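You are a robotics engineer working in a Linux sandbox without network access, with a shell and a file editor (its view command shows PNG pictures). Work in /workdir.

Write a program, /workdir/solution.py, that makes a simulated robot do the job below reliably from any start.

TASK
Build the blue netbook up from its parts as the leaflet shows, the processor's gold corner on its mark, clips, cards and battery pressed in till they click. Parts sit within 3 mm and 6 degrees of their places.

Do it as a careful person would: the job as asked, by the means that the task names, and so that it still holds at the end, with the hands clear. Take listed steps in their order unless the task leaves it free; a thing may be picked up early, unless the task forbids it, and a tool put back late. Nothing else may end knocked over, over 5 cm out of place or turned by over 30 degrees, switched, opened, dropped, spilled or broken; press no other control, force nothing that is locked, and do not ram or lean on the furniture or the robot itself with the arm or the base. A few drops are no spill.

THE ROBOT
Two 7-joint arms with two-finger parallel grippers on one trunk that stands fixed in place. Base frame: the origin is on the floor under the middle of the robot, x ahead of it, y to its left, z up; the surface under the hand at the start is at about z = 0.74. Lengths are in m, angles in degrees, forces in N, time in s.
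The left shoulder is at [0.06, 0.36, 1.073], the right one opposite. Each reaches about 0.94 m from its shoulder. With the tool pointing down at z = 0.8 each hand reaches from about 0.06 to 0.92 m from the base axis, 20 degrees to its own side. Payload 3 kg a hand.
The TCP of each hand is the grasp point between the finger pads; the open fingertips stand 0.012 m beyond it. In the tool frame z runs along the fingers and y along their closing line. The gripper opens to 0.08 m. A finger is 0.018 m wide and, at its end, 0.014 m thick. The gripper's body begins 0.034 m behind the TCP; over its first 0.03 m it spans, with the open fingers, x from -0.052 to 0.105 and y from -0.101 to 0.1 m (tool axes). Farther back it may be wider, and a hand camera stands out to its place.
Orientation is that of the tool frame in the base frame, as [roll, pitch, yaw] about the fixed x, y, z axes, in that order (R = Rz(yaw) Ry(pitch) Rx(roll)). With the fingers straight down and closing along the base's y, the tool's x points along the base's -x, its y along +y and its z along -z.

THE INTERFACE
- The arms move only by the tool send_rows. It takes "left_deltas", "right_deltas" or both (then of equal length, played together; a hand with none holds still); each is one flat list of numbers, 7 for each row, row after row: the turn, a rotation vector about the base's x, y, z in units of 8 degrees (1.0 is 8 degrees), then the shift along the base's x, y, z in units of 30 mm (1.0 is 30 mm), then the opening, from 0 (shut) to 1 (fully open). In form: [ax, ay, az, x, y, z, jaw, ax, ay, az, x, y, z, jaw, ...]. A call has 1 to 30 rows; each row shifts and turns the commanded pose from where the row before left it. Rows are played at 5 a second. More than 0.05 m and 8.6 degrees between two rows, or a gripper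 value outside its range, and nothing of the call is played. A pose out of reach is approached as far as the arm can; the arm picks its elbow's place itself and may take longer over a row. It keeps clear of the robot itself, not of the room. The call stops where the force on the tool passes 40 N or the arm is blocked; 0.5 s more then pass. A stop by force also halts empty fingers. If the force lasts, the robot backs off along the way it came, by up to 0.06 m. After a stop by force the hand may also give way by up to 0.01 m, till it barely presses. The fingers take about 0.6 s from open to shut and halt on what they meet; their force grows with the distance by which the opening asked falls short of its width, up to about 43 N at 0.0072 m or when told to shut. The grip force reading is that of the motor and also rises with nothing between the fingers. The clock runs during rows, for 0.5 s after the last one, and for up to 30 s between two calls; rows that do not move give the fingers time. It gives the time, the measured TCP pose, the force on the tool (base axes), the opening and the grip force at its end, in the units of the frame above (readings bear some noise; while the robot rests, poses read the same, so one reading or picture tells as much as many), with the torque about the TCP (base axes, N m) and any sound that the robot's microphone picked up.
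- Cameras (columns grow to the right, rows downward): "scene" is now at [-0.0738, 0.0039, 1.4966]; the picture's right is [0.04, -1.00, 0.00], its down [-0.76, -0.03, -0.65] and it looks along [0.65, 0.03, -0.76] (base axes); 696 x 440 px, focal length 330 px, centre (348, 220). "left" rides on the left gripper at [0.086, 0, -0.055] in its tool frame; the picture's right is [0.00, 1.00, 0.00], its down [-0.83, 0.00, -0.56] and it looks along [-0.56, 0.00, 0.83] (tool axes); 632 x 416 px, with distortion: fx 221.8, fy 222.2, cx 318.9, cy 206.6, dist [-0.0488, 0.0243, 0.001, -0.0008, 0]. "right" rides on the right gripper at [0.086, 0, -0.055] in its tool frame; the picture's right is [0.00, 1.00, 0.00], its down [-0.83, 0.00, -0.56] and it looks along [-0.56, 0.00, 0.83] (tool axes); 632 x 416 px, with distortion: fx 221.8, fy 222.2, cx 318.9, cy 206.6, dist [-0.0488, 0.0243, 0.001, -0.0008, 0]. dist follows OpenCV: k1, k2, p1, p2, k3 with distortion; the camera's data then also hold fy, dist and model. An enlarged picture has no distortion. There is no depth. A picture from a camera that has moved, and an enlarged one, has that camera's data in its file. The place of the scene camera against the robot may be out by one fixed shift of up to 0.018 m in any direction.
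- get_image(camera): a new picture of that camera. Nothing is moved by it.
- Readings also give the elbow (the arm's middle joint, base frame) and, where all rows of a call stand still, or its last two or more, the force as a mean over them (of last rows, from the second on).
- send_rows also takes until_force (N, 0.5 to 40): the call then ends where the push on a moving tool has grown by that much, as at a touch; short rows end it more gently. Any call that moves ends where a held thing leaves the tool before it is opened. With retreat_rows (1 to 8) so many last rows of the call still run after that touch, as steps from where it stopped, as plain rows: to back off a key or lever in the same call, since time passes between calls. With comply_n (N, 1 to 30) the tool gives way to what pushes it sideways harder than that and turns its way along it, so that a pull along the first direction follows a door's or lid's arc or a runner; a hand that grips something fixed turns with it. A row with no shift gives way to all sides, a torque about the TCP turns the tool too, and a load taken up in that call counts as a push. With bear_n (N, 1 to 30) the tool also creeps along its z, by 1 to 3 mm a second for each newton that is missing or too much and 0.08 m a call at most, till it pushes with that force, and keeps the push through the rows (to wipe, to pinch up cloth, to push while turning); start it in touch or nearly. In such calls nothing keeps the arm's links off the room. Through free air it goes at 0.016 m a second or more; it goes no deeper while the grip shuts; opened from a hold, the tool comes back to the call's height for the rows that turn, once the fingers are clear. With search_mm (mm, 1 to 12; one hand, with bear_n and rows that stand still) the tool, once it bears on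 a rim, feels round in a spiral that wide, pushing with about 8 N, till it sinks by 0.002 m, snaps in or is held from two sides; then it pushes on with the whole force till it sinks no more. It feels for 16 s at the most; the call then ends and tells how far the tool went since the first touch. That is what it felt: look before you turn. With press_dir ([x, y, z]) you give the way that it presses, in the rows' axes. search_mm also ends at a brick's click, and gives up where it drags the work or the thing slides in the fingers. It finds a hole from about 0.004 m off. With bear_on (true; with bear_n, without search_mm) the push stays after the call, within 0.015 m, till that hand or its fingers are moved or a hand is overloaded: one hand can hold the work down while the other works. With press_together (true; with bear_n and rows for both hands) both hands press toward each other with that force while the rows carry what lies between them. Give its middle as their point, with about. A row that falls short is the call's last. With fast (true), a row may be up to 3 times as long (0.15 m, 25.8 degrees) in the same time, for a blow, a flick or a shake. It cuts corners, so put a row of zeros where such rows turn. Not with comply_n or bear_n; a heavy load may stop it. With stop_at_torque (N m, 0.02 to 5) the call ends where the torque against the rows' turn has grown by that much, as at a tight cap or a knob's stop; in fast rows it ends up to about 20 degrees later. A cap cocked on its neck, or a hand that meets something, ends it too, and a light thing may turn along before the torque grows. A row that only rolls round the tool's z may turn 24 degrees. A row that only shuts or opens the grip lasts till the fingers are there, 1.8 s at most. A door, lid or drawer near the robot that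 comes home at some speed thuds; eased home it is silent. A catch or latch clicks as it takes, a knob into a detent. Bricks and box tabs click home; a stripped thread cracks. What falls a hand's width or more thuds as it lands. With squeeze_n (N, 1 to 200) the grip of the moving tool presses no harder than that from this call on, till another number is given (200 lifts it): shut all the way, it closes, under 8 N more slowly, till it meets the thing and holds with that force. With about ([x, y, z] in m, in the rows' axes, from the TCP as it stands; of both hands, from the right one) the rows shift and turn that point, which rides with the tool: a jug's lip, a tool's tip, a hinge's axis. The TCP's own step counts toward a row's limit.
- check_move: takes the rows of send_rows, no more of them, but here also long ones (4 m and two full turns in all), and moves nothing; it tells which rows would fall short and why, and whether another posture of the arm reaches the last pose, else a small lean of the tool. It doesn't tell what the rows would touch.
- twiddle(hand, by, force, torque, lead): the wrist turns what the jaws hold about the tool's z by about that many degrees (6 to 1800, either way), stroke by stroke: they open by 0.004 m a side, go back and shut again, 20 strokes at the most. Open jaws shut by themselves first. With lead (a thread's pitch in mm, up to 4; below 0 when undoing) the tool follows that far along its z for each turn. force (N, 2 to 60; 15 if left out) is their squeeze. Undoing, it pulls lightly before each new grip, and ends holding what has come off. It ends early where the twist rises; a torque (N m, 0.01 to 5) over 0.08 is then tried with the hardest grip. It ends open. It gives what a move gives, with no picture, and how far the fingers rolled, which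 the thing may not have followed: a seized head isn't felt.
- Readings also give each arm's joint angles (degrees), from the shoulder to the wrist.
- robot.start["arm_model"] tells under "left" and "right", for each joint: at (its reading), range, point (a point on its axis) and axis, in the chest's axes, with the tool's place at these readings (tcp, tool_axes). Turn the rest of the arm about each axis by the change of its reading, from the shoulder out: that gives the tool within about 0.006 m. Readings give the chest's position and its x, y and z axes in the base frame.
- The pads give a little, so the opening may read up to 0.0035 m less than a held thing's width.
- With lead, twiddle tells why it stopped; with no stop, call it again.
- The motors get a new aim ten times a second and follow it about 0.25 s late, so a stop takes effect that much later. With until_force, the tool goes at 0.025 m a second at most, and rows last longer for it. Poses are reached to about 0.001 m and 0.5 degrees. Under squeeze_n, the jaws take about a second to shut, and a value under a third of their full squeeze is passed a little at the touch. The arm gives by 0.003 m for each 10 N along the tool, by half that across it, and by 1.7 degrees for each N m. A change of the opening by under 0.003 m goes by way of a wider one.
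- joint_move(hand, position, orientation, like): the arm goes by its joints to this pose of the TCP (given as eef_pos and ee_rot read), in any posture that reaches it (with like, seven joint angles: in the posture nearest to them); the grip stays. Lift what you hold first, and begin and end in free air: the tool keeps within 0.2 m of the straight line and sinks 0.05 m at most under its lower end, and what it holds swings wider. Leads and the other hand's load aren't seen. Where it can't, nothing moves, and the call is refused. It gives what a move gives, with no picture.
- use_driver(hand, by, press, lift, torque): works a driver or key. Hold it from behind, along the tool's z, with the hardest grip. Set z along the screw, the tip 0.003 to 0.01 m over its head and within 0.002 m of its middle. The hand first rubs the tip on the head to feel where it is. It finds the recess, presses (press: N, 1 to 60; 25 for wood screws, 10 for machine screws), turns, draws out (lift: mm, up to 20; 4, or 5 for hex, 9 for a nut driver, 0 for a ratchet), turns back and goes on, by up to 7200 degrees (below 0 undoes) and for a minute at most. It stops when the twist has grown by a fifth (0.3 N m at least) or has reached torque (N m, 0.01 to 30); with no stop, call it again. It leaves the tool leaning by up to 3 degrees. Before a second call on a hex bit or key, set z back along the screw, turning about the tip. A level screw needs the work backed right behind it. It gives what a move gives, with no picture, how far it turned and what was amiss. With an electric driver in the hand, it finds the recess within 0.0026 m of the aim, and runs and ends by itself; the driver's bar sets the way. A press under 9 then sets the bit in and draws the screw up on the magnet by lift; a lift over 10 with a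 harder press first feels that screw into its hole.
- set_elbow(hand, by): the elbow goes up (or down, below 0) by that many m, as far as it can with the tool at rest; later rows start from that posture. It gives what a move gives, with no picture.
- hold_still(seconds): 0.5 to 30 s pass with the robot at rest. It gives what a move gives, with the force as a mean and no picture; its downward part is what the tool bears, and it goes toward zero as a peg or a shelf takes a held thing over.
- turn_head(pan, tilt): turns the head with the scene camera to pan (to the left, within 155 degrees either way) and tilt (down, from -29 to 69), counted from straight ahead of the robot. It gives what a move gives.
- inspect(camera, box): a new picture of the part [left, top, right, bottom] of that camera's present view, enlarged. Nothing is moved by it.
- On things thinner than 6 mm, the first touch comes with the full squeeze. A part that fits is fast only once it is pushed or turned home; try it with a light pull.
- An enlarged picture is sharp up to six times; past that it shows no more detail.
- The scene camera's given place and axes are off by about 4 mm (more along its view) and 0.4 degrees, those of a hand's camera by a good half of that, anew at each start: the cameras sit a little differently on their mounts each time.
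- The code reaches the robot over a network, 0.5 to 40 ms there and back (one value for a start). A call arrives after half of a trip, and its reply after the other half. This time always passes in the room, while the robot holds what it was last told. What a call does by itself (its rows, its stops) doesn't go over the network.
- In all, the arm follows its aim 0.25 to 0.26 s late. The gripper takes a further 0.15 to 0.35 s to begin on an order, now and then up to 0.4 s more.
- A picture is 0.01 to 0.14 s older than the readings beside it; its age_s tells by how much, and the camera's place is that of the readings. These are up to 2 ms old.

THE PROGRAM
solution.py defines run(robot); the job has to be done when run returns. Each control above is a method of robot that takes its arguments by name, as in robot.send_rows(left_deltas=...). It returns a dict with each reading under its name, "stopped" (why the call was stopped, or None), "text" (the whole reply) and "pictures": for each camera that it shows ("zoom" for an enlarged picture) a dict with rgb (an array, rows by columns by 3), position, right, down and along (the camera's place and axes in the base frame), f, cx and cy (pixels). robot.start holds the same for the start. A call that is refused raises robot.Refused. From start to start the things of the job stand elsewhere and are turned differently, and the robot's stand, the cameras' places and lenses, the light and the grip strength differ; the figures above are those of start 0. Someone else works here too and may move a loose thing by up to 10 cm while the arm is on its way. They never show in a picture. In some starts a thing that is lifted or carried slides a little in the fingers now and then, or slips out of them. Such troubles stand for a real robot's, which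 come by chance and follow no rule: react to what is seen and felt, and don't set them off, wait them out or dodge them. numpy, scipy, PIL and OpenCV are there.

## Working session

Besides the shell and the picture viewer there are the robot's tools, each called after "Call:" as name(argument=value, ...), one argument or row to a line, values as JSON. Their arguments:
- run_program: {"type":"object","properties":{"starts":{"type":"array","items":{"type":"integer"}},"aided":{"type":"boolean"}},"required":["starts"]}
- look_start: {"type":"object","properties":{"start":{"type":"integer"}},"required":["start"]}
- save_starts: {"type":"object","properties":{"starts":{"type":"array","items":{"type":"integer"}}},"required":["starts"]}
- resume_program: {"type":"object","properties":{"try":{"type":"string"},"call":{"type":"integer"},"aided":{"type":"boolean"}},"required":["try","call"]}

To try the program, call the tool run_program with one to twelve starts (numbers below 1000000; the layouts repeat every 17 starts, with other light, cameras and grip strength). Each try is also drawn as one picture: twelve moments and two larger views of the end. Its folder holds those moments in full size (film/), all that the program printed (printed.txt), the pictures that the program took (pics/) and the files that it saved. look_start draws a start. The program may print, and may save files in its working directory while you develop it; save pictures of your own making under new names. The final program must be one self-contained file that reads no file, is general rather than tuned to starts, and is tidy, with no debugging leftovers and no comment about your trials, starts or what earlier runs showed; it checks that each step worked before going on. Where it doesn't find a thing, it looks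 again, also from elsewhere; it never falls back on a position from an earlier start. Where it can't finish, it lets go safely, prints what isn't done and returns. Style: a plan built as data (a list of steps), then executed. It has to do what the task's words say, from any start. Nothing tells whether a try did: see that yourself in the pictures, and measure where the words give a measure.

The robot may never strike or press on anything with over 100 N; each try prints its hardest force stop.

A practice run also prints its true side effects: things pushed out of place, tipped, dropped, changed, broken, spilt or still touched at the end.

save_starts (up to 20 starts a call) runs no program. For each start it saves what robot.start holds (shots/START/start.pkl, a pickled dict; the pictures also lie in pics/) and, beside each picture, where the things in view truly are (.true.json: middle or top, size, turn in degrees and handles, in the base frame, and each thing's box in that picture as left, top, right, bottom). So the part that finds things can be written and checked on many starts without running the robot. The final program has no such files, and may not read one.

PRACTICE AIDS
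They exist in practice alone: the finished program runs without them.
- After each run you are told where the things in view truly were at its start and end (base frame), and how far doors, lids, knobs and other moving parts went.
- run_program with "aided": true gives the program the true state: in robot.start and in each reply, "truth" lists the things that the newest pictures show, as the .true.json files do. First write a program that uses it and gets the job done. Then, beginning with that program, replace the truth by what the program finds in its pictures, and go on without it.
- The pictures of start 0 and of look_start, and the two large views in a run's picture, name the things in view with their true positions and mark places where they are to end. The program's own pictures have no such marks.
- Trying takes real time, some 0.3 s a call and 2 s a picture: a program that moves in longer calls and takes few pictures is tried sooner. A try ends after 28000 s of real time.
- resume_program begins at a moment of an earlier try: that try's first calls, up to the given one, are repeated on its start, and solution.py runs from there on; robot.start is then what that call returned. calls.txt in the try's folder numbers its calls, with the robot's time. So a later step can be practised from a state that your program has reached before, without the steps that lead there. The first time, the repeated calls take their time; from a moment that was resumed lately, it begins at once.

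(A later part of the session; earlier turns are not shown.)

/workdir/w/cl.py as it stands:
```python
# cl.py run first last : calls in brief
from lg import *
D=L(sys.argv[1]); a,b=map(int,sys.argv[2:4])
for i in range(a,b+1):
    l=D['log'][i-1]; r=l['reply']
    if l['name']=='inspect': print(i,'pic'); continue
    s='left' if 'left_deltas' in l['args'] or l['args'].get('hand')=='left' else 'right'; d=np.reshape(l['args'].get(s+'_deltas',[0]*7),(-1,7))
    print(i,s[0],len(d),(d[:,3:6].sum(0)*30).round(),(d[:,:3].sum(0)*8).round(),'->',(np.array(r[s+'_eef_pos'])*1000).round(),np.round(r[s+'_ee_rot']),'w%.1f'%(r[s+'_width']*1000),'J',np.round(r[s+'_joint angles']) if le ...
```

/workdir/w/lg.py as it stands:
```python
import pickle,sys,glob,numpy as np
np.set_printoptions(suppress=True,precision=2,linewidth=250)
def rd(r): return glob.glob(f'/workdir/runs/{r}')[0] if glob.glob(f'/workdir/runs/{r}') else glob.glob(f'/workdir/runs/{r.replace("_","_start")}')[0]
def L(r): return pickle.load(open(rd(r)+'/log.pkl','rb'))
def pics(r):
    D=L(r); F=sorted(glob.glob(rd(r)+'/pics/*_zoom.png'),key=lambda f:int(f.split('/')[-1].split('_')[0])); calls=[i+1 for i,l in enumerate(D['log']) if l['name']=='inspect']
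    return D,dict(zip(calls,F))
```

Call:
run_program(
  starts=[1,2,3,5,8,11],
)

```text
start 1: the program ran to its end; ended at 1735 s after 1043 calls; force stops 0; side effects: none; picture: runs/025_start1/film.png
truly, at the start (base frame, m): blue netbook chassis middle [0.54, 0.058, 0.753], turned -84.0 degrees; green main board middle [0.753, 0.05, 0.758], turned -88.0 degrees; netbook processor middle [0.612, -0.15, 0.753], turned -65.0 degrees; blower fan middle [0.717, 0.357, 0.745], turned 108.0 degrees; blower fan middle [0.699, 0.22, 0.745], turned -87.0 degrees; copper heat sink middle [0.559, 0.341, 0.75], turned -25.0 degrees; purple usb board middle [0.661, -0.255, 0.755], turned -65.0 degrees; yellow clock cell middle [0.636, -0.202, 0.753], turned -65.0 degrees; grey netbook speaker middle [0.769, -0.244, 0.745], turned -151.0 degrees; grey netbook speaker middle [0.846, -0.266, 0.745], turned 109.0 degrees; red retaining clip middle [0.867, -0.338, 0.743], turned -35.0 degrees; red retaining clip middle [0.758, -0.164, 0.743], turned 83.0 degrees; blue memory module middle [0.513, -0.209, 0.753], turned -65.0 degrees; blue memory module middle [0.553, -0.294, 0.753], turned -65.0 degrees; black storage card middle [0.564, -0.182, 0.753], turned -65.0 degrees; red wireless card middle [0.602, -0.263, 0.753], turned -65.0 degrees
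truly, at the end (base frame, m): blue netbook chassis middle [0.539, 0.057, 0.753], turned -84.0 degrees; green main board middle [0.53, 0.057, 0.758], turned -84.0 degrees; netbook processor middle [0.53, 0.056, 0.757], turned -84.0 degrees; blower fan middle [0.59, 0.023, 0.755], turned -84.0 degrees; blower fan middle [0.582, 0.101, 0.755], turned -85.0 degrees; copper heat sink middle [0.57, 0.06, 0.757], turned -84.0 degrees; purple usb board middle [0.593, 0.167, 0.76], turned -84.0 degrees; yellow clock cell middle [0.563, 0.162, 0.76], turned 37.0 degrees; grey netbook speaker middle [0.463, 0.155, 0.755], turned -84.0 degrees; grey netbook speaker middle [0.485, -0.054, 0.755], turned -84.0 degrees; red retaining clip middle [0.533, 0.031, 0.764], turned -25.0 degrees; red retaining clip middle [0.527, 0.082, 0.764], turned -152.0 degrees; blue memory module middle [0.529, 0.127, 0.758], turned -84.0 degrees; blue memory module middle [0.543, -0.013, 0.758], turned -84.0 degrees; black storage card middle [0.615, -0.037, 0.762], turned -84.0 degrees; red wireless card middle [0.584, -0.04, 0.762], turned -84.0 degrees
Setback: the main board slipped out of the fingers.
Setback: the main board slipped out of the fingers.
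Setback: the clip can't be got at.
Setback: the clip slipped out of the fingers.
Setback: the storage card slipped out of the fingers.
Setback: the storage card wasn't gripped.
Setback: the clock cell slipped out of the fingers.
Setback: the USB board slipped out of the fingers.
Setback: the speaker slipped out of the fingers.
All the parts are in.
real 3181 cpu 744 calls 1043

start 2: the program ran to its end; ended at 3117 s after 1599 calls; force stops 0; side effects: none; picture: runs/025_start2/film.png
truly, at the start (base frame, m): blue netbook chassis middle [0.631, 0.058, 0.753], turned -91.0 degrees; green main board middle [0.795, 0.306, 0.758], turned -90.0 degrees; netbook processor middle [0.658, -0.138, 0.753], turned -87.0 degrees; blower fan middle [0.904, 0.335, 0.745], turned -74.0 degrees; blower fan middle [0.725, 0.275, 0.745], turned -84.0 degrees; copper heat sink middle [0.588, 0.31, 0.746], turned 31.0 degrees; purple usb board middle [0.664, -0.254, 0.755], turned -87.0 degrees; yellow clock cell middle [0.661, -0.196, 0.753], turned -87.0 degrees; grey netbook speaker middle [0.792, -0.195, 0.745], turned -79.0 degrees; grey netbook speaker middle [0.803, -0.108, 0.745], turned -20.0 degrees; red retaining clip middle [0.563, -0.311, 0.743], turned -100.0 degrees; blue memory module middle [0.545, -0.155, 0.753], turned -87.0 degrees; blue memory module middle [0.549, -0.249, 0.753], turned -87.0 degrees; black storage card middle [0.601, -0.149, 0.753], turned -87.0 degrees; red wireless card middle [0.606, -0.239, 0.753], turned -87.0 degrees; slim netbook battery middle [0.817, 0.295, 0.745], turned -90.0 degrees
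truly, at the end (base frame, m): blue netbook chassis middle [0.637, 0.062, 0.753], turned -91.0 degrees; green main board middle [0.627, 0.062, 0.758], turned -91.0 degrees; netbook processor middle [0.627, 0.062, 0.757], turned -91.0 degrees; blower fan middle [0.683, 0.021, 0.755], turned -91.0 degrees; blower fan middle [0.684, 0.101, 0.755], turned -91.0 degrees; copper heat sink middle [0.668, 0.061, 0.757], turned -91.0 degrees; purple usb board middle [0.702, 0.163, 0.76], turned -91.0 degrees; yellow clock cell middle [0.672, 0.163, 0.76], turned 101.0 degrees; grey netbook speaker middle [0.482, 0.123, 0.745], turned -133.0 degrees; grey netbook speaker middle [0.569, -0.042, 0.755], turned -91.0 degrees; red retaining clip middle [0.627, 0.036, 0.764], turned 139.0 degrees; red retaining clip middle [0.627, 0.088, 0.764], turned 46.0 degrees; blue memory module middle [0.634, 0.132, 0.758], turned -91.0 degrees; blue memory module middle [0.632, -0.008, 0.758], turned -91.0 degrees; black storage card middle [0.647, -0.109, 0.744], turned -128.0 degrees; red wireless card middle [0.67, -0.04, 0.762], turned -91.0 degrees
Setback: the fan slipped out of the fingers.
Setback: the fan can't be got at.
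Setback: the fan slipped out of the fingers.
Setback: the clip slipped out of the fingers.
Setback: the clip slipped out of the fingers.
Setback: the storage card slipped out of the fingers.
Setback: the storage card wasn't gripped.
Setback: the storage card wasn't gripped.
Setback: the storage card wasn't gripped.
Setback: the storage card wasn't gripped.
Setback: the storage card wasn't gripped.
Setback: the storage card wasn't gripped.
Setback: the storage card wasn't gripped.
Setback: the storage card wasn't gripped.
Setback: the storage card wasn't gripped.
STEP FAILED storage card
Setback: the speaker slipped out of the fingers.
Setback: the speaker has moved.
Setback: the speaker has moved.
Setback: the speaker has moved.
Setback: the speaker has moved.
Setback: the speaker has moved.
Setback: the speaker has moved.
Setback: the speaker has moved.
Setback: the speaker has moved.
Setback: the speaker has moved.
Setback: the speaker has moved.
Setback: the speaker has moved.
Setback: the speaker has moved.
Setback: the speaker has moved.
STEP FAILED speaker
Setback: the speaker slipped out of the fingers.
Setback: the battery slipped out of the fingers.
All the parts are in.
real 4925 cpu 1280 calls 1599

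start 3: the program ran to its end; ended at 1726 s after 1052 calls; force stops 0; side effects: none; picture: runs/025_start3/film.png
truly, at the start (base frame, m): blue netbook chassis middle [0.539, 0.035, 0.753], turned 159.0 degrees; green main board middle [0.767, -0.089, 0.755], turned -101.0 degrees; netbook processor middle [0.69, -0.144, 0.753], turned -89.0 degrees; blower fan middle [0.734, 0.39, 0.745], turned 95.0 degrees; blower fan middle [0.736, 0.236, 0.745], turned -70.0 degrees; copper heat sink middle [0.558, 0.277, 0.75], turned -106.0 degrees; purple usb board middle [0.693, -0.26, 0.755], turned -89.0 degrees; yellow clock cell middle [0.692, -0.202, 0.753], turned -89.0 degrees; grey netbook speaker middle [0.815, -0.27, 0.745], turned -138.0 degrees; grey netbook speaker middle [0.827, -0.342, 0.745], turned -86.0 degrees; red retaining clip middle [0.435, -0.23, 0.743], turned -103.0 degrees; red retaining clip middle [0.85, -0.186, 0.743], turned -179.0 degrees; blue memory module middle [0.576, -0.158, 0.753], turned -89.0 degrees; blue memory module middle [0.579, -0.252, 0.753], turned -89.0 degrees; black storage card middle [0.633, -0.154, 0.753], turned -89.0 degrees; red wireless card middle [0.636, -0.244, 0.753], turned -89.0 degrees
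truly, at the end (base frame, m): blue netbook chassis middle [0.549, 0.032, 0.753], turned 158.0 degrees; green main board middle [0.553, 0.04, 0.758], turned 158.0 degrees; netbook processor middle [0.553, 0.04, 0.757], turned 158.0 degrees; blower fan middle [0.494, 0.004, 0.755], turned 157.0 degrees; blower fan middle [0.568, -0.026, 0.755], turned 158.0 degrees; copper heat sink middle [0.537, 0.003, 0.757], turned 158.0 degrees; purple usb board middle [0.62, -0.066, 0.76], turned 158.0 degrees; yellow clock cell middle [0.63, -0.038, 0.76], turned 132.0 degrees; grey netbook speaker middle [0.671, 0.053, 0.755], turned -22.0 degrees; grey netbook speaker middle [0.477, 0.133, 0.755], turned -22.0 degrees; red retaining clip middle [0.577, 0.031, 0.764], turned -163.0 degrees; red retaining clip middle [0.529, 0.05, 0.764], turned -156.0 degrees; blue memory module middle [0.615, 0.008, 0.758], turned 158.0 degrees; blue memory module middle [0.486, 0.061, 0.758], turned 158.0 degrees; black storage card middle [0.43, 0.009, 0.762], turned 158.0 degrees; red wireless card middle [0.442, 0.038, 0.762], turned 157.0 degrees
Setback: the main board slipped out of the fingers.
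Setback: the fan slipped out of the fingers.
Setback: the clip slipped out of the fingers.
Setback: the wireless card slipped out of the fingers.
Setback: the storage card slipped out of the fingers.
Setback: the clock cell slipped out of the fingers.
Setback: the USB board slipped out of the fingers.
Setback: the speaker slipped out of the fingers.
Setback: the speaker has moved.
Setback: the battery slipped out of the fingers.
All the parts are in.
real 2966 cpu 546 calls 1052

start 5: the program ran to its end; ended at 1697 s after 1048 calls; force stops 4, the hardest at 45 N; side effects: none; picture: runs/025_start5/film.png
truly, at the start (base frame, m): blue netbook chassis middle [0.5, 0.038, 0.753], turned -164.0 degrees; green main board middle [0.717, 0.084, 0.754], turned 92.0 degrees; netbook processor middle [0.635, -0.169, 0.753], turned -83.0 degrees; blower fan middle [0.67, 0.396, 0.745], turned -161.0 degrees; blower fan middle [0.664, 0.282, 0.745], turned -61.0 degrees; copper heat sink middle [0.514, 0.331, 0.746], turned -135.0 degrees; purple usb board middle [0.648, -0.284, 0.755], turned -83.0 degrees; yellow clock cell middle [0.641, -0.226, 0.753], turned -83.0 degrees; grey netbook speaker middle [0.726, -0.221, 0.745], turned 23.0 degrees; grey netbook speaker middle [0.832, -0.27, 0.745], turned -10.0 degrees; red retaining clip middle [0.437, -0.123, 0.743], turned 74.0 degrees; red retaining clip middle [0.779, -0.219, 0.743], turned -66.0 degrees; blue memory module middle [0.523, -0.193, 0.753], turned -83.0 degrees; blue memory module middle [0.533, -0.286, 0.753], turned -83.0 degrees; black storage card middle [0.579, -0.183, 0.753], turned -83.0 degrees; red wireless card middle [0.589, -0.273, 0.753], turned -83.0 degrees
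truly, at the end (base frame, m): blue netbook chassis middle [0.498, 0.043, 0.753], turned -164.0 degrees; green main board middle [0.495, 0.053, 0.758], turned -164.0 degrees; netbook processor middle [0.495, 0.052, 0.757], turned -164.0 degrees; blower fan middle [0.472, -0.013, 0.755], turned -164.0 degrees; blower fan middle [0.549, 0.01, 0.755], turned -164.0 degrees; copper heat sink middle [0.506, 0.014, 0.757], turned -164.0 degrees; purple usb board middle [0.614, 0.011, 0.76], turned -164.0 degrees; yellow clock cell middle [0.605, 0.04, 0.76], turned -37.0 degrees; grey netbook speaker middle [0.58, 0.136, 0.755], turned -164.0 degrees; grey netbook speaker middle [0.379, 0.077, 0.755], turned -164.0 degrees; red retaining clip middle [0.52, 0.06, 0.764], turned 140.0 degrees; red retaining clip middle [0.47, 0.045, 0.764], turned 1.0 degrees; blue memory module middle [0.564, 0.066, 0.758], turned -164.0 degrees; blue memory module middle [0.429, 0.027, 0.758], turned -164.0 degrees; black storage card middle [0.419, -0.048, 0.762], turned -164.0 degrees; red wireless card middle [0.411, -0.018, 0.762], turned -164.0 degrees
Setback: the processor slipped out of the fingers.
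Setback: the fan slipped out of the fingers.
Setback: the heat sink slipped out of the fingers.
Setback: the clip slipped out of the fingers.
Setback: the clip slipped out of the fingers.
Setback: the hand doesn't get there.
Setback: the hand doesn't get there.
Setback: the hand doesn't get there.
Setback: the hand doesn't get there.
Setback: the memory module slipped out of the fingers.
Setback: the storage card slipped out of the fingers.
Setback: the speaker slipped out of the fingers.
All the parts are in.
real 2910 cpu 525 calls 1048

start 8: the program ran to its end; ended at 3251 s after 1691 calls; force stops 2, the hardest at 45 N; side effects: none; picture: runs/025_start8/film.png
truly, at the start (base frame, m): blue netbook chassis middle [0.553, 0.11, 0.753], turned -96.0 degrees; green main board middle [0.748, 0.116, 0.758], turned 78.0 degrees; netbook processor middle [0.687, -0.118, 0.753], turned -86.0 degrees; blower fan middle [0.857, 0.384, 0.745], turned 21.0 degrees; blower fan middle [0.666, 0.346, 0.745], turned -95.0 degrees; copper heat sink middle [0.498, 0.376, 0.749], turned -93.0 degrees; purple usb board middle [0.695, -0.234, 0.755], turned -86.0 degrees; yellow clock cell middle [0.691, -0.176, 0.753], turned -86.0 degrees; grey netbook speaker middle [0.822, -0.192, 0.745], turned -73.0 degrees; grey netbook speaker middle [0.749, -0.005, 0.745], turned 174.0 degrees; red retaining clip middle [0.689, -0.065, 0.743], turned 172.0 degrees; red retaining clip middle [0.382, -0.054, 0.743], turned -162.0 degrees; blue memory module middle [0.574, -0.138, 0.753], turned -86.0 degrees; blue memory module middle [0.581, -0.232, 0.753], turned -86.0 degrees; black storage card middle [0.631, -0.131, 0.753], turned -86.0 degrees; red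 wireless card middle [0.637, -0.22, 0.753], turned -86.0 degrees
truly, at the end (base frame, m): blue netbook chassis middle [0.554, 0.112, 0.753], turned -96.0 degrees; green main board middle [0.544, 0.113, 0.758], turned -96.0 degrees; netbook processor middle [0.544, 0.113, 0.757], turned -96.0 degrees; blower fan middle [0.596, 0.067, 0.755], turned -96.0 degrees; blower fan middle [0.605, 0.147, 0.755], turned -96.0 degrees; copper heat sink middle [0.584, 0.108, 0.757], turned -96.0 degrees; purple usb board middle [0.628, 0.208, 0.76], turned -96.0 degrees; yellow clock cell middle [0.598, 0.21, 0.76], turned -16.0 degrees; grey netbook speaker middle [0.478, 0.014, 0.755], turned -96.0 degrees; grey netbook speaker middle [0.499, 0.223, 0.755], turned 85.0 degrees; red retaining clip middle [0.547, 0.139, 0.764], turned 60.0 degrees; red retaining clip middle [0.541, 0.087, 0.764], turned 24.0 degrees; blue memory module middle [0.557, 0.182, 0.758], turned -96.0 degrees; blue memory module middle [0.543, 0.043, 0.758], turned -96.0 degrees; black storage card middle [0.609, 0.005, 0.762], turned 84.0 degrees; red wireless card middle [0.579, 0.008, 0.762], turned -96.0 degrees
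Setback: the processor slipped out of the fingers.
Setback: the fan can't be got at.
Setback: the fan can't be got at.
Setback: the fan can't be got at.
Setback: the fan slipped out of the fingers.
Setback: the clip slipped out of the fingers.
Setback: the storage card slipped out of the fingers.
Setback: the hand doesn't get there.
Setback: the storage card can't be got at.
Setback: the storage card can't be got at.
Setback: the storage card isn't where it was.
Setback: the storage card isn't where it was.
Setback: the storage card has moved.
Setback: the storage card can't be got at.
Setback: the storage card can't be got at.
STEP FAILED storage card
Setback: the USB board slipped out of the fingers.
Setback: the speaker slipped out of the fingers.
All the parts are in.
real 5933 cpu 1960 calls 1691

start 11: the program ran to its end; ended at 3898 s after 2365 calls; force stops 0; side effects: none; picture: runs/025_start11/film.png
truly, at the start (base frame, m): blue netbook chassis middle [0.594, 0.098, 0.753], turned -86.0 degrees; green main board middle [0.756, 0.104, 0.758], turned -95.0 degrees; netbook processor middle [0.635, -0.124, 0.753], turned -86.0 degrees; blower fan middle [0.641, 0.426, 0.745], turned -77.0 degrees; blower fan middle [0.668, 0.301, 0.745], turned -102.0 degrees; copper heat sink middle [0.487, 0.387, 0.746], turned -172.0 degrees; purple usb board middle [0.644, -0.239, 0.755], turned -86.0 degrees; yellow clock cell middle [0.64, -0.181, 0.753], turned -86.0 degrees; grey netbook speaker middle [0.746, -0.136, 0.745], turned -17.0 degrees; grey netbook speaker middle [0.876, -0.209, 0.745], turned 101.0 degrees; red retaining clip middle [0.83, -0.202, 0.743], turned -58.0 degrees; red retaining clip middle [0.75, -0.24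, 0.743], turned 97.0 degrees; blue memory module middle [0.523, -0.143, 0.753], turned -86.0 degrees; blue memory module middle [0.53, -0.237, 0.753], turned -86.0 degrees; black storage card middle [0.579, -0.136, 0.753], turned -86.0 degrees; red wireless card middle [0.586, -0.226, 0.753], turned -86.0 degrees
truly, at the end (base frame, m): blue netbook chassis middle [0.597, 0.101, 0.753], turned -86.0 degrees; green main board middle [0.588, 0.101, 0.758], turned -86.0 degrees; netbook processor middle [0.588, 0.101, 0.757], turned -86.0 degrees; blower fan middle [0.647, 0.066, 0.755], turned -85.0 degrees; blower fan middle [0.641, 0.144, 0.755], turned -87.0 degrees; copper heat sink middle [0.628, 0.104, 0.757], turned -86.0 degrees; purple usb board middle [0.653, 0.208, 0.76], turned -86.0 degrees; yellow clock cell middle [0.623, 0.205, 0.76], turned -15.0 degrees; grey netbook speaker middle [0.523, 0.202, 0.755], turned -86.0 degrees; grey netbook speaker middle [0.539, -0.008, 0.755], turned 94.0 degrees; red retaining clip middle [0.83, -0.202, 0.743], turned -58.0 degrees; red retaining clip middle [0.608, 0.078, 0.758], turned -92.0 degrees; blue memory module middle [0.588, 0.171, 0.758], turned -86.0 degrees; blue memory module middle [0.599, 0.031, 0.758], turned -85.0 degrees; black storage card middle [0.67, 0.006, 0.762], turned -86.0 degrees; red wireless card middle [0.64, 0.003, 0.762], turned -86.0 degrees
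Setback: the fan slipped out of the fingers.
Setback: the fan slipped out of the fingers.
Setback: the clip slipped out of the fingers.
Setback: the clip can't be got at.
Setback: the clip can't be got at.
Setback: the clip can't be got at.
Setback: the clip wasn't gripped.
Setback: the clip wasn't gripped.
Setback: the clip can't be got at.
Setback: the clip wasn't gripped.
Setback: the clip can't be got at.
Setback: the clip can't be got at.
Setback: the clip can't be got at.
Setback: the clip can't be got at.
Setback: the clip can't be got at.
Setback: the clip wasn't gripped.
STEP FAILED clip
Setback: the clip can't be got at.
Setback: the clip wasn't gripped.
Setback: the clip can't be got at.
Setback: the clip can't be got at.
Setback: the clip can't be got at.
Setback: the clip wasn't gripped.
Setback: the clip can't be got at.
Setback: the clip can't be got at.
Setback: the clip can't be got at.
Setback: the clip can't be got at.
Setback: the clip can't be got at.
Setback: the clip can't be got at.
Setback: the clip wasn't gripped.
Setback: the clip can't be got at.
STEP FAILED clip
Setback: the memory module slipped out of the fingers.
Setback: the memory module slipped out of the fingers.
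Setback: the clock cell slipped out of the fingers.
Setback: the USB board slipped out of the fingers.
Setback: the speaker slipped out of the fingers.
Setback: the speaker has moved.
All the parts are in.
real 6801 cpu 1974 calls 2365
```

```bash
cd /workdir && for s in 1 2 3 5 8 11; do echo "$s injected $(grep -c INJECT runs/025_start$s/notes.txt) righting $(grep -c ' righting' runs/025_start$s/notes.txt) tumbled $(grep -c ' tumbled' runs/025_start$s/notes.txt) drag $(grep -c ' drag' runs/025_start$s/notes.txt)"; done; awk '/STEP storage/{f=1} /STEP FAILED storage/{f=0} f' runs/025_start2/notes.txt | grep -v follow | cut -c1-190 | head -60
```

```text
1 injected 6 righting 0 tumbled 2 drag 0
2 injected 7 righting 14 tumbled 13 drag 1
3 injected 9 righting 1 tumbled 1 drag 1
5 injected 8 righting 0 tumbled 0 drag 0
8 injected 6 righting 3 tumbled 12 drag 1
11 injected 7 righting 7 tumbled 5 drag 0
 760 1246 STEP storage card (101, 66, 20)
 766 1257  examine storage card 0.88 [ 601.46 -149.28   11.35   -1.51    1.01  -87.15] 1.65 0.65
 766 1257  move right 6.41 (0, 0, 0.3, 0, 22) 0.00 0 6.40
 770 1265  three [ 601.48 -149.24   11.39   -1.52    1.08  -87.12]
 770 1265  close 0.65 [-0.53  0.02 -0.02] 11.00
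 775 1272  grip -0.80 [ 0.6  -0.6  -0.4   0.2  -0.1   0.15] [0.7 0.1 0.2]
 778 1276 INJECT storage card [677. -63. 784.]
 779 1279 SETBACK the storage card slipped out of the fingers
 785 1286   seek storage card 1.74 [ 644. -108.  743.   -3.   -6. -128.]
 785 1286   seek storage card 1.71 [ 644. -108.  743.   -3.   -6. -128.]
 791 1313  examine storage card 0.75 [ 643.98 -107.83    2.79   -3.15   -7.84 -128.22] 6.79 0.54
 791 1313  move right 6.69 (0, 0, 0.3, 0, 22) 0.00 0.11 6.40
 795 1319  three [ 644.   -107.68    2.96   -3.59   -7.84 -128.31]
 795 1319  close 0.72 [-0.05 -0.11  0.13] 2.94
 798 1324  grip 7.80 [-1.17 -1.26  5.58  0.23 -0.03 -0.12] [-0.6 -0.6  0.1]
 800 1327 SETBACK the storage card wasn't gripped
 806 1335  examine storage card 0.85 [ 644.59 -107.77    2.85   -3.28   -7.79 -128.12] 6.80 0.61
 806 1335  move left 9.50 (0, 0, 0.3, 0, 22) 0.00 0.02 6.40
 813 1350  three [ 644.65 -107.65    2.54   -3.13   -7.71 -128.1 ]
 813 1350  close 0.59 [-0.07  0.   -0.06] 2.54
 816 1355  grip 8.20 [-0.4   0.25  5.51  0.1  -0.14  0.04] [-0.2 -0.1  0. ]
 818 1357 SETBACK the storage card wasn't gripped
 827 1375  examine storage card 0.81 [ 645.03 -108.15    2.87   -3.21   -7.8  -128.13] 6.78 0.57
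 833 1385  examine clock cell 0.97 [ 661.29 -196.94   11.6     0.64    2.78    0.  ] 2.86 0.63
 833 1385  relay clock cell right 0.03 (0, 0, 0.8, 0, 20) 0.00 [ 390. -100.  740.    0.    0.    0.]
 837 1400  three [ 661.3  -196.89   11.76    0.57    2.71    0.  ]
 837 1400  close 0.94 [0.69 0.03 0.  ] 11.00
 842 1407  grip -1.30 [-0.91  1.08 -0.3   0.1   0.1   0.2 ] [-0.4  0.2 -0.1]
 856 1428  examine storage card 0.81 [ 644.97 -108.05    2.69   -4.86   -5.64 -128.36] 5.98 0.54
 856 1428  move right 6.54 (0, 0, 0.3, 0, 22) 0.00 0 6.40
 860 1433  three [ 645.1  -108.01    2.54   -4.58   -5.75 -128.25]
 860 1433  close 0.69 [-0.02  0.02  0.03] 2.54
 863 1437  grip 7.90 [-1.07 -0.81  6.93  0.26  0.08 -0.02] [0.2 1.  0.4]
 865 1440 SETBACK the storage card wasn't gripped
 871 1448  examine storage card 0.78 [ 645.42 -108.27    2.93   -3.18   -7.28 -128.14] 6.39 0.60
 871 1448  move left 9.46 (0, 0, 0.3, 0, 22) 0.00 0 6.40
 878 1461  three [ 645.44 -108.18    2.84   -3.22   -7.28 -128.12]
 878 1461  close 0.60 [-0.02 -0.06 -0.08] 2.83
 883 1468  grip 7.60 [-0.68  0.83  5.48  0.03  0.06 -0.16] [1.3 0.3 0.7]
 885 1471 SETBACK the storage card wasn't gripped
 894 1488  examine storage card 0.81 [ 645.7  -108.61    3.08   -3.5    -8.31 -127.99] 7.25 0.55
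 900 1498  examine USB board 0.83 [ 664.27 -255.57   11.28   -0.04    0.37  -87.51] 0.33 0.35
 900 1498  relay USB board right 0.00 (-3.5, 0, 3.7, 90, 15.2) 0.00 [ 430. -120.  740.    0.    0.   60.]
 903 1504  three [ 664.28 -255.52   11.4    -0.01    0.31  -87.47]
 903 1504  close 0.78 [ 0.01  0.4  -0.04] 11.00
 907 1512  grip -0.90 [ 0.37 -0.15 -0.3  -0.2  -0.    0.02] [ 0.2 -0.4 -0.1]
 921 1535  examine storage card 0.81 [ 645.67 -108.48    2.63   -3.38   -7.77 -128.02] 6.81 0.55
 921 1535  move right 6.81 (0, 0, 0.3, 0, 22) 0.00 0.23 6.40
 925 1540  three [ 645.69 -108.42    2.69   -3.19   -7.49 -128.13]
 925 1540  close 0.69 [-0.27 -0.07 -0.02] 2.66
 928 1544  grip 8.20 [ 0.16 -1.67  5.54 -0.07 -0.01 -0.19] [0.1 0.  0. ]
 930 1547 SETBACK the storage card wasn't gripped
 937 1556  examine storage card 0.88 [ 646.06 -108.76    2.91   -3.46   -7.88 -128.01] 6.92 0.57
 937 1556  move left 9.49 (0, 0, 0.3, 0, 22) 0.00 0 6.40
 944 1569  three [ 646.16 -108.63    2.48   -3.19   -7.87 -127.98]
 944 1569  close 0.61 [-0.15  0.33 -0.11] 2.49
 946 1573  grip 8.00 [ 0.18  0.32  5.69 -0.07  0.08  0.28] [ 0.9 -0.3  0.8]
 948 1576 SETBACK the storage card wasn't gripped
 957 1594  examine storage card 0.81 [ 646.53 -108.91    3.11   -3.68   -7.7  -127.92] 6.87 0.58
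 963 1603  examine speaker 0.91 [ 803.43 -108.4     0.24   -0.1    -0.08  159.67] 0.09 0.68
```

```bash
cd /workdir && awk '/STEP speaker/{f=1} /STEP FAILED speaker/{exit} f' runs/025_start2/notes.txt | grep -v follow | cut -c1-190 | head -32; echo; for s in 3 11; do grep -B6 -A8 "speaker has moved" runs/025_start$s/notes.txt | grep -v follow | cut -c1-170; echo; done
```

```text
1150 1902 STEP speaker (-105, -66, 10)
1156 1913  examine speaker 0.89 [449.34 -42.13  -0.1   -0.45   0.3   59.75] 0.52 0.65
1156 1913  move left 0.70 (0, 0, 4.5, 0, 22) 0.00 0 0.70
1160 1918  three [449.33 -42.11  -0.09  -0.36   0.25  59.83]
1160 1918  close 0.85 [0.14 0.03 0.08] 0.00
1165 1925  grip -1.10 [ 0.9  -1.23 -0.7   0.1   0.4  -0.21] [ 0.8 -0.3 -0.2]
1168 1931 INJECT speaker [569. 166. 788.]
1169 1933 SETBACK the speaker slipped out of the fingers
1175 1940   seek speaker 1.53 [ 491.  122.  750. -167.  -65.    1.]
1175 1940   seek speaker 1.50 [ 491.  122.  750. -167.  -65.    0.]
1181 1978  examine speaker 0.80 [ 490.28  122.61   10.15 -167.54  -65.51    0.34] 179.76 0.81
1181 1978  righting left (0, 0, 4.5, 0, 22) 8 0 23.00 70.00 [369.29 140.41 794.77  22.69  84.68 -23.98]
1185 1989  three [ 490.59  122.37    9.97 -167.71  -65.27    0.01]
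1185 1989  close 0.11 [ 2.69  0.19 -0.01] 11.00
1185 1989 SETBACK the speaker has moved
1192 1997  examine speaker 0.07 [490.6  123.07   5.87   6.05  -5.12   8.53] 7.92 0.44
1192 1997  tumbled 0.85 [490.68 122.41  10.02 167.64  65.28   0.29] 179.79 0.81
1192 1997  righting left (0, 0, 4.5, 0, 22) 8 0 23.00 70.00 [369.26 140.43 794.81  22.77  84.97 -23.94]
1196 2024  three [490.64 122.47   9.95 167.67  65.32   0.26]
1196 2024  close 0.06 [-2.28 -0.38  0.01] 11.00
1196 2024 SETBACK the speaker has moved
1203 2032  examine speaker 0.10 [494.1  123.53   6.76  -1.45  -4.53 135.55] 3.72 0.26
1203 2032  tumbled 0.16 [491.   124.69   6.34  84.33   9.08  91.17] 74.15 0.57
1209 2062   seek speaker 1.53 [ 491.  123.  751. -168.  -65.   -0.]
1209 2062   seek speaker 1.53 [ 491.  123.  751. -168.  -65.    0.]
1215 2100  examine speaker 0.87 [490.5  122.44   9.99 167.76  65.18  -0.27] 179.82 0.75
1215 2100  righting left (0, 0, 4.5, 0, 22) 8 0 23.00 70.00 [369.29 140.41 794.77  22.69  84.67 -23.98]
1220 2114  three [ 490.46  122.49   10.06 -167.73  -65.29    0.04]
1220 2114  close 0.04 [-0.01 -0.24 -0.01] 11.00
1220 2114 SETBACK the speaker has moved
1227 2122  examine speaker 0.11 [494.56 123.96   6.69  -2.65  -3.65 134.28] 3.55 0.19
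1227 2122  tumbled 0.32 [488.08 122.21  11.92  66.13 -47.22 140.31] 59.35 0.43

 912 1500  seat speaker [ 0.08  0.05 -0.39 -0.62 -0.26  0.05] True
 912 1500 STEP speaker (105, -66, 10)
 918 1511  examine speaker 0.95 [ 827.42 -342.14   -0.17    0.01   -0.08   93.46] 0.07 0.67
 918 1511  move right 1.61 (0, 0, 4.5, 0, 22) 0.00 0 0.70
 922 1518  three [ 827.42 -342.14   -0.17    0.02   -0.08   93.46]
 922 1518  close 0.00 [ 0.    0.04 -0.  ] -0.00
 922 1518 SETBACK the speaker has moved
 929 1527  examine speaker 0.00 [ 827.94 -342.49   -0.34    0.42   -0.05   93.51] 0.37 -0.62
 935 1536   seek speaker 1.59 [ 798. -288.  741.    0.    0.   80.]
 935 1536   seek speaker 1.55 [ 798. -288.  741.    0.    0.   80.]
 941 1550  examine speaker 0.85 [ 797.99 -287.47   -0.06   -0.21    0.     80.42] 0.19 0.68
 941 1550  move right 0.70 (0, 0, 4.5, 0, 22) 0.00 0 0.70
 945 1556  three [ 798.   -287.44   -0.03   -0.08   -0.11   80.43]
 945 1556  close 0.80 [-0.01  0.   -0.03] 0.00
 950 1563  grip -1.00 [-0.25 -0.22  0.1   0.1   0.2   0.1 ] [-0.6 -1.2  0. ]

2244 3682   seek speaker 1.51 [ 775. -193.  738.   -0.    0.  139.]
2244 3682   seek speaker 1.51 [ 775. -193.  738.   -0.   -0.  139.]
2250 3720  examine speaker 0.80 [ 774.61 -192.69   -0.67   -0.53   -0.25  139.28] 0.45 0.69
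2250 3720  move right 0.70 (0, 0, 4.5, 0, 22) 0.00 0 0.70
2254 3725  three [ 774.6  -192.69   -0.66   -0.54   -0.25  139.27]
2254 3725  close 0.00 [-0.   -0.08 -0.  ] 0.00
2254 3725 SETBACK the speaker has moved
2261 3733  examine speaker 0.00 [ 773.86 -191.62   -0.03    0.69   -0.56  137.82] 0.69 -0.15
2261 3733  tumbled 0.14 [ 777.46 -208.06    9.14  157.24   -2.05   72.47] 130.07 -0.04
2267 3763   seek speaker 1.62 [ 724. -179.  740.   -0.    1.  138.]
2267 3763   seek speaker 1.62 [ 724. -179.  740.   -0.    1.  138.]
2273 3777  examine speaker 0.91 [ 723.61 -178.45   -0.43   -0.43    0.17  138.37] 0.35 0.69
2273 3777  move right 0.70 (0, 0, 4.5, 0, 22) 0.00 0 0.70
2277 3783  three [ 723.64 -178.44   -0.52    0.14   -0.    138.4 ]
2277 3783  close 0.82 [-0.54 -0.07 -0.02] 0.00
```

```bash
cd /workdir/w && python3 ov.py 025_2 791 795 p784 p783 2>&1 | tail -3; python3 cl.py 025_2 780 800 | cut -c1-170
```

```text
    if a[0]=='p': ims.append(load(F[int(a[1:])][:-4])['rgb']); continue
                                  ~^^^^^^^^^^^^
KeyError: 784
780 r 7 [ -6.   4. 163.] [ 0.  0. 51.] -> [671. -60. 962.] [-180.    0.  -39.] w0.0 J    
781 r 1 [0 0 0] [0 0 0] -> [671. -59. 962.] [-180.    0.  -39.] w0.0 J    
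782 pic
783 r 15 [13. -0. -3.] [  -0.    0. -110.] -> [686. -60. 958.] [-180.   -0. -149.] w0.0 J    
784 r 1 [0 0 0] [0 0 0] -> [686. -60. 958.] [ 180.   -0. -149.] w0.0 J    
785 pic
786 r 8 [ -41.  -35. -118.] [ 0. -0. 53.] -> [644. -92. 840.] [-180.    0.  -96.] w0.0 J    
787 r 1 [0 0 0] [0 0 0] -> [645. -92. 840.] [-180.    0.  -96.] w0.0 J    
788 pic
789 r 15 [ 11. -21.   0.] [  -0.    0. -110.] -> [ 655. -115.  840.] [180.   0. 153.] w0.0 J    
790 r 1 [0 0 0] [0 0 0] -> [ 655. -115.  840.] [180.   0. 153.] w0.0 J    
791 pic
792 r 11 [-11.   9. -43.] [-7.  4. 78.] -> [ 644. -107.  797.] [-175.   -5. -129.] w29.8 J    
793 r 1 [ -0.   1. -12.] [ 0.  0. -0.] -> [ 644. -107.  786.] [-175.   -5. -129.] w29.8 J    
794 r 1 [0 0 0] [0 0 0] -> [ 644. -107.  786.] [-175.   -5. -129.] w29.8 J    
795 pic
796 r 3 [  0.   1. -21.] [-0.  0.  0.] -> [ 645. -104.  764.] [-176.   -5. -129.] w29.8 J    
797 r 1 [-1. -2.  1.] [0. 0. 0.] -> [ 644. -106.  764.] [-176.   -5. -129.] w29.8 J    
798 r 9 [ 0.  0. -9.] [0. 0. 0.] -> [ 644. -107.  761.] [-176.   -5. -129.] w29.8 J  stopped in row 6 (right hand): the force on the tool changed by as muc  
799 r 1 [0. 0. 0.] [0. 0. 0.] -> [ 644. -107.  761.] [-176.   -5. -129.] w34.0 J    
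800 r 5 [ 0.  0. 35.] [0. 0. 0.] -> [ 643. -106.  797.] [-176.   -5. -129.] w34.0 J    
```

```bash
cd /workdir && awk '/STEP storage/{f=1} /STEP FAILED storage/{f=0} f' runs/025_start8/notes.txt | grep -v -E 'follow|  seen' | cut -c1-180 | head -90
```

```text
 812 1388 STEP storage card (101, 66, 20)
 818 1399  examine storage card 0.87 [ 630.83 -130.6    11.18   -1.47    1.17  -85.8 ] 1.71 0.64
 818 1399  move right 6.41 (0, 0, 0.3, 0, 22) 0.00 0 6.40
 822 1406  three [ 630.91 -130.57   11.12   -1.48    1.23  -85.77]
 822 1406  close 0.63 [-0.24  0.09  0.02] 11.00
 826 1413  grip -1.00 [ 0.48  0.14 -0.2   0.    0.3  -0.24] [ 0.7 -0.6  0.1]
 829 1416 INJECT storage card [608.   3. 785.]
 830 1418 SETBACK the storage card slipped out of the fingers
 836 1426   seek storage card 1.54 [649. 144. 754.  69.  62.  66.]
 836 1426   seek storage card 1.51 [648. 130. 754.  69.  62.  66.]
 844 1469  examine storage card 0.29 [646.23 143.6   14.12  77.15  57.27  62.09] 89.82 0.01
 844 1469  tumbled 0.82 [642.39 138.28  12.62  70.16  62.98  65.99] 87.46 0.04
 850 1507   seek storage card 1.74 [631.   9. 753.  60.  55.  70.]
 850 1507   seek storage card 1.72 [625.  -3. 772. -55.  62. -81.]
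 858 1545  examine storage card 0.45 [631.75   6.94  10.93  57.91  52.53  71.4 ] 72.21 0.05
 858 1545  tumbled 0.71 [632.02   7.51  16.75 -89.42 -80.38  53.4 ] 112.92 0.09
 858 1545  righting left (0, 0, 0.3, 90, 42) 8 0 12.00 70.00 [ 403.43  163.79  811.47  -32.76   56.74 -109.18]
 862 1577  three [632.23   7.58  16.68 -90.   -80.95  52.9 ]
 862 1577  close 0.36 [ 0.29  1.51 -0.01] 15.30
 866 1583 SETBACK the hand doesn't get there
 875 1591  examine storage card 0.38 [630.61   7.18  12.57  83.86 -92.47 -59.44] 115.05 0.32
 875 1591  tumbled 0.57 [631.9    6.77  10.49  88.25 -95.17 -57.52] 119.62 0.32
 881 1629   seek chassis 1.60 [554. 110. 740.   0.   0. -96.]
 928 1676 SETBACK the storage card can't be got at
 936 1708  examine storage card 0.42 [629.62   5.95  16.37  83.72 -93.04 -58.7 ] 115.54 0.26
 936 1708  tumbled 0.23 [629.68   4.44   9.58  17.59  26.7   76.43] 29.58 0.32
 942 1746   seek storage card 1.43 [639.  56. 745.  66.  60.  69.]
 942 1746   seek storage card 1.41 [632.  50. 779. -82. -74.  58.]
 950 1783  examine storage card 0.50 [635.38  56.77   5.02  65.61  50.6   64.5 ] 77.51 0.04
 950 1783  tumbled 0.34 [ 645.87   48.49    8.16   -5.83 -125.91   -4.25] 125.99 0.34
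 957 1822   seek storage card 1.43 [ 614.   82.  759.  116. -123.   -5.]
 957 1822   seek storage card 1.42 [632.  49. 778. -83. -75.  57.]
 965 1860  examine storage card 0.30 [ 612.95   79.53   19.3   121.87 -123.41   -8.97] 171.34 0.33
 965 1860  tumbled 0.68 [614.87  76.64  16.12 -88.17 103.39 -38.31] 130.39 0.23
 974 1903   seek chassis 1.59 [554. 110. 740.   0.   0. -96.]
1021 1950 SETBACK the storage card can't be got at
1029 1986  examine storage card 0.50 [613.86  75.99  10.38 -92.08 105.54 -38.86] 133.82 0.14
1029 1986  tumbled 0.78 [623.86  70.    10.2   59.48 -65.41 -78.82] 79.78 -0.01
1035 2024   seek storage card 1.52 [ 596.  -23.  765.   -8. -110.  138.]
1035 2024   seek storage card 1.46 [ 608.  121.  762.   -5. -166.  -18.]
1043 2062  examine storage card 0.37 [ 596.72  -24.     22.86   -5.62 -106.96  138.7 ] 75.28 -0.17
1043 2062  tumbled 0.50 [594.15 -15.73  28.52 123.97  -6.73  -2.99] 124.13 -0.01
1049 2100   seek storage card 1.46 [ 608.  121.  760.   -7. -174.   -3.]
1049 2100   seek storage card 1.45 [598. 123. 752. 152. -14.   8.]
1060 2147  examine storage card 0.41 [ 608.85  119.44   22.87   -9.42 -179.43    6.79] 175.67 0.18
1060 2147  tumbled 0.48 [607.35 116.94  15.08 132.66  -7.71  -0.19] 132.88 0.53
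1060 2147 SETBACK the storage card isn't where it was
1066 2185   seek chassis 1.63 [554. 110. 740.  -0.   0. -96.]
1119 2271  examine storage card 0.23 [887.43 -28.23   9.55 -30.68 -48.39  -7.99] 57.24 0.00
1125 2279   seek storage card 0.89 [944.  43. 752. -14.  34. -93.]
1125 2279   seek storage card 0.86 [873.   6. 772.   1.   6. -86.]
1131 2300   seek storage card 0.85 [906.   5. 762.  17. -21. -90.]
1131 2300   seek storage card 0.85 [886.   8. 754.   1.  -9. -93.]
1137 2323  examine storage card 0.27 [898.6    4.79  22.88  24.96 -25.85 -87.58] 32.41 -0.07
1137 2323 SETBACK the storage card isn't where it was
1146 2338   seek chassis 1.60 [553. 110. 740.   0.   0. -96.]
1199 2429  examine storage card 0.70 [620.9  -72.31   0.01  -0.1   -0.53 -97.69] 0.48 0.62
1199 2429  move right 6.40 (0, 0, 0.3, 0, 22) 0.00 0 6.40
1203 2434  three [620.82 -72.26   0.3   -0.19  -0.36 -97.76]
1203 2434  close 0.56 [-0.37  0.4   0.09] 0.00
1206 2440  grip -1.10 [-0.16 -0.25  0.3   0.    0.2  -0.13] [-0.1  0.3 -0.3]
1212 2444   in hand 0.51 [-0.05 -0.51  0.09  0.03  0.22  0.1 ]
1216 2448   in hand 0.46 [-0.06 -0.51  0.09  0.04  0.18  0.04]
1217 2451   lower 6.10 [-0.04 -0.35  7.37 -0.17  0.08 -0.01] [-1.4  0.  -1.9] ['snap'] 5
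1218 2452   lower 6.10 [ 0.15 -0.23  6.47 -0.17  0.08 -0.01] [ 0.8 -0.7  0.1] ['snap'] 5
1229 2464  examine storage card 0.57 [609.08   2.58  20.09   1.74  -1.78 -95.32] 2.21 0.36
1229 2464  seat storage card [-0.22  0.06  0.08  2.21  0.1   0.58] False
1233 2474  touch [ 0.02 -0.37  0.1  -2.02  1.18  0.73] [ 0.2 -0.2  0.4] ['snap'] 5
1234 2475  press 763.71 [ 0.5 -0.7  1.1] ['snap'] 5
1235 2476  press 763.71 [-0.3 -0.1  1.1] ['snap'] 5
1244 2485  examine storage card 0.52 [608.77   3.09  20.19   0.73  -0.83 -95.61] 0.98 0.37
1244 2485  tumbled 0.51 [608.75   3.1   20.18   0.63  -0.62 -95.65] 0.78 0.38
1244 2485  seat storage card [-0.21  0.01  0.17  0.99 -0.    0.27] False
1249 2522  touch [-0.47 -0.64 -0.22 -0.71  0.19  0.29] [-0.4 -0.4  1.8] ['snap'] 5
1250 2524  press 763.40 [ 0.2 -1.2  0.8] ['snap'] 5
1251 2525  press 763.40 [-0.1  0.   0.8] ['snap'] 5
1260 2533  examine storage card 0.53 [608.56   2.54  20.14   0.43  -0.73 -95.76] 0.75 0.35
1260 2533  tumbled 0.56 [607.84  -6.34  22.7   96.89  87.63  46.91] 123.53 0.54
1260 2533  seat storage card [  9.03   3.15  -2.91  -0.24 158.53  85.14] False
1260 2533  righting right (0, 0, 0.3, 90, 42) 8 0.13 12.00 70.00 [ 495.35 -300.    794.12   32.48   32.48   85.68]
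1263 2569  three [607.85  -6.35  22.62  96.81  87.54  47.15]
1263 2569  close 0.27 [-0.07 -0.86 -0.13] 21.90
1263 2569 SETBACK the storage card has moved
1271 2576  examine storage card 0.69 [610.75  -5.28  15.52 102.51  92.62  41.54] 131.41 0.34
1271 2576  seat storage card [  7.5    5.52 -10.5   -0.18 163.88  73.97] False
1280 2595   seek chassis 1.56 [553. 109. 740.   0.   0. -96.]
1327 2643 SETBACK the storage card can't be got at
1335 2683  examine storage card 0.81 [611.93  -4.8   13.64 -95.58 106.02 -45.04] 133.99 0.21
1335 2683  seat storage card [   6.83    6.3   -12.47 -133.99    0.02   -0.04] False
1344 2700   seek chassis 1.56 [553. 110. 740.   0.   0. -96.]
```

```bash
cd /workdir/w && python3 ov.py 025_8 818 1199 p833 p836 1229 2>&1 | tail -3
```

```text
(no output)
```

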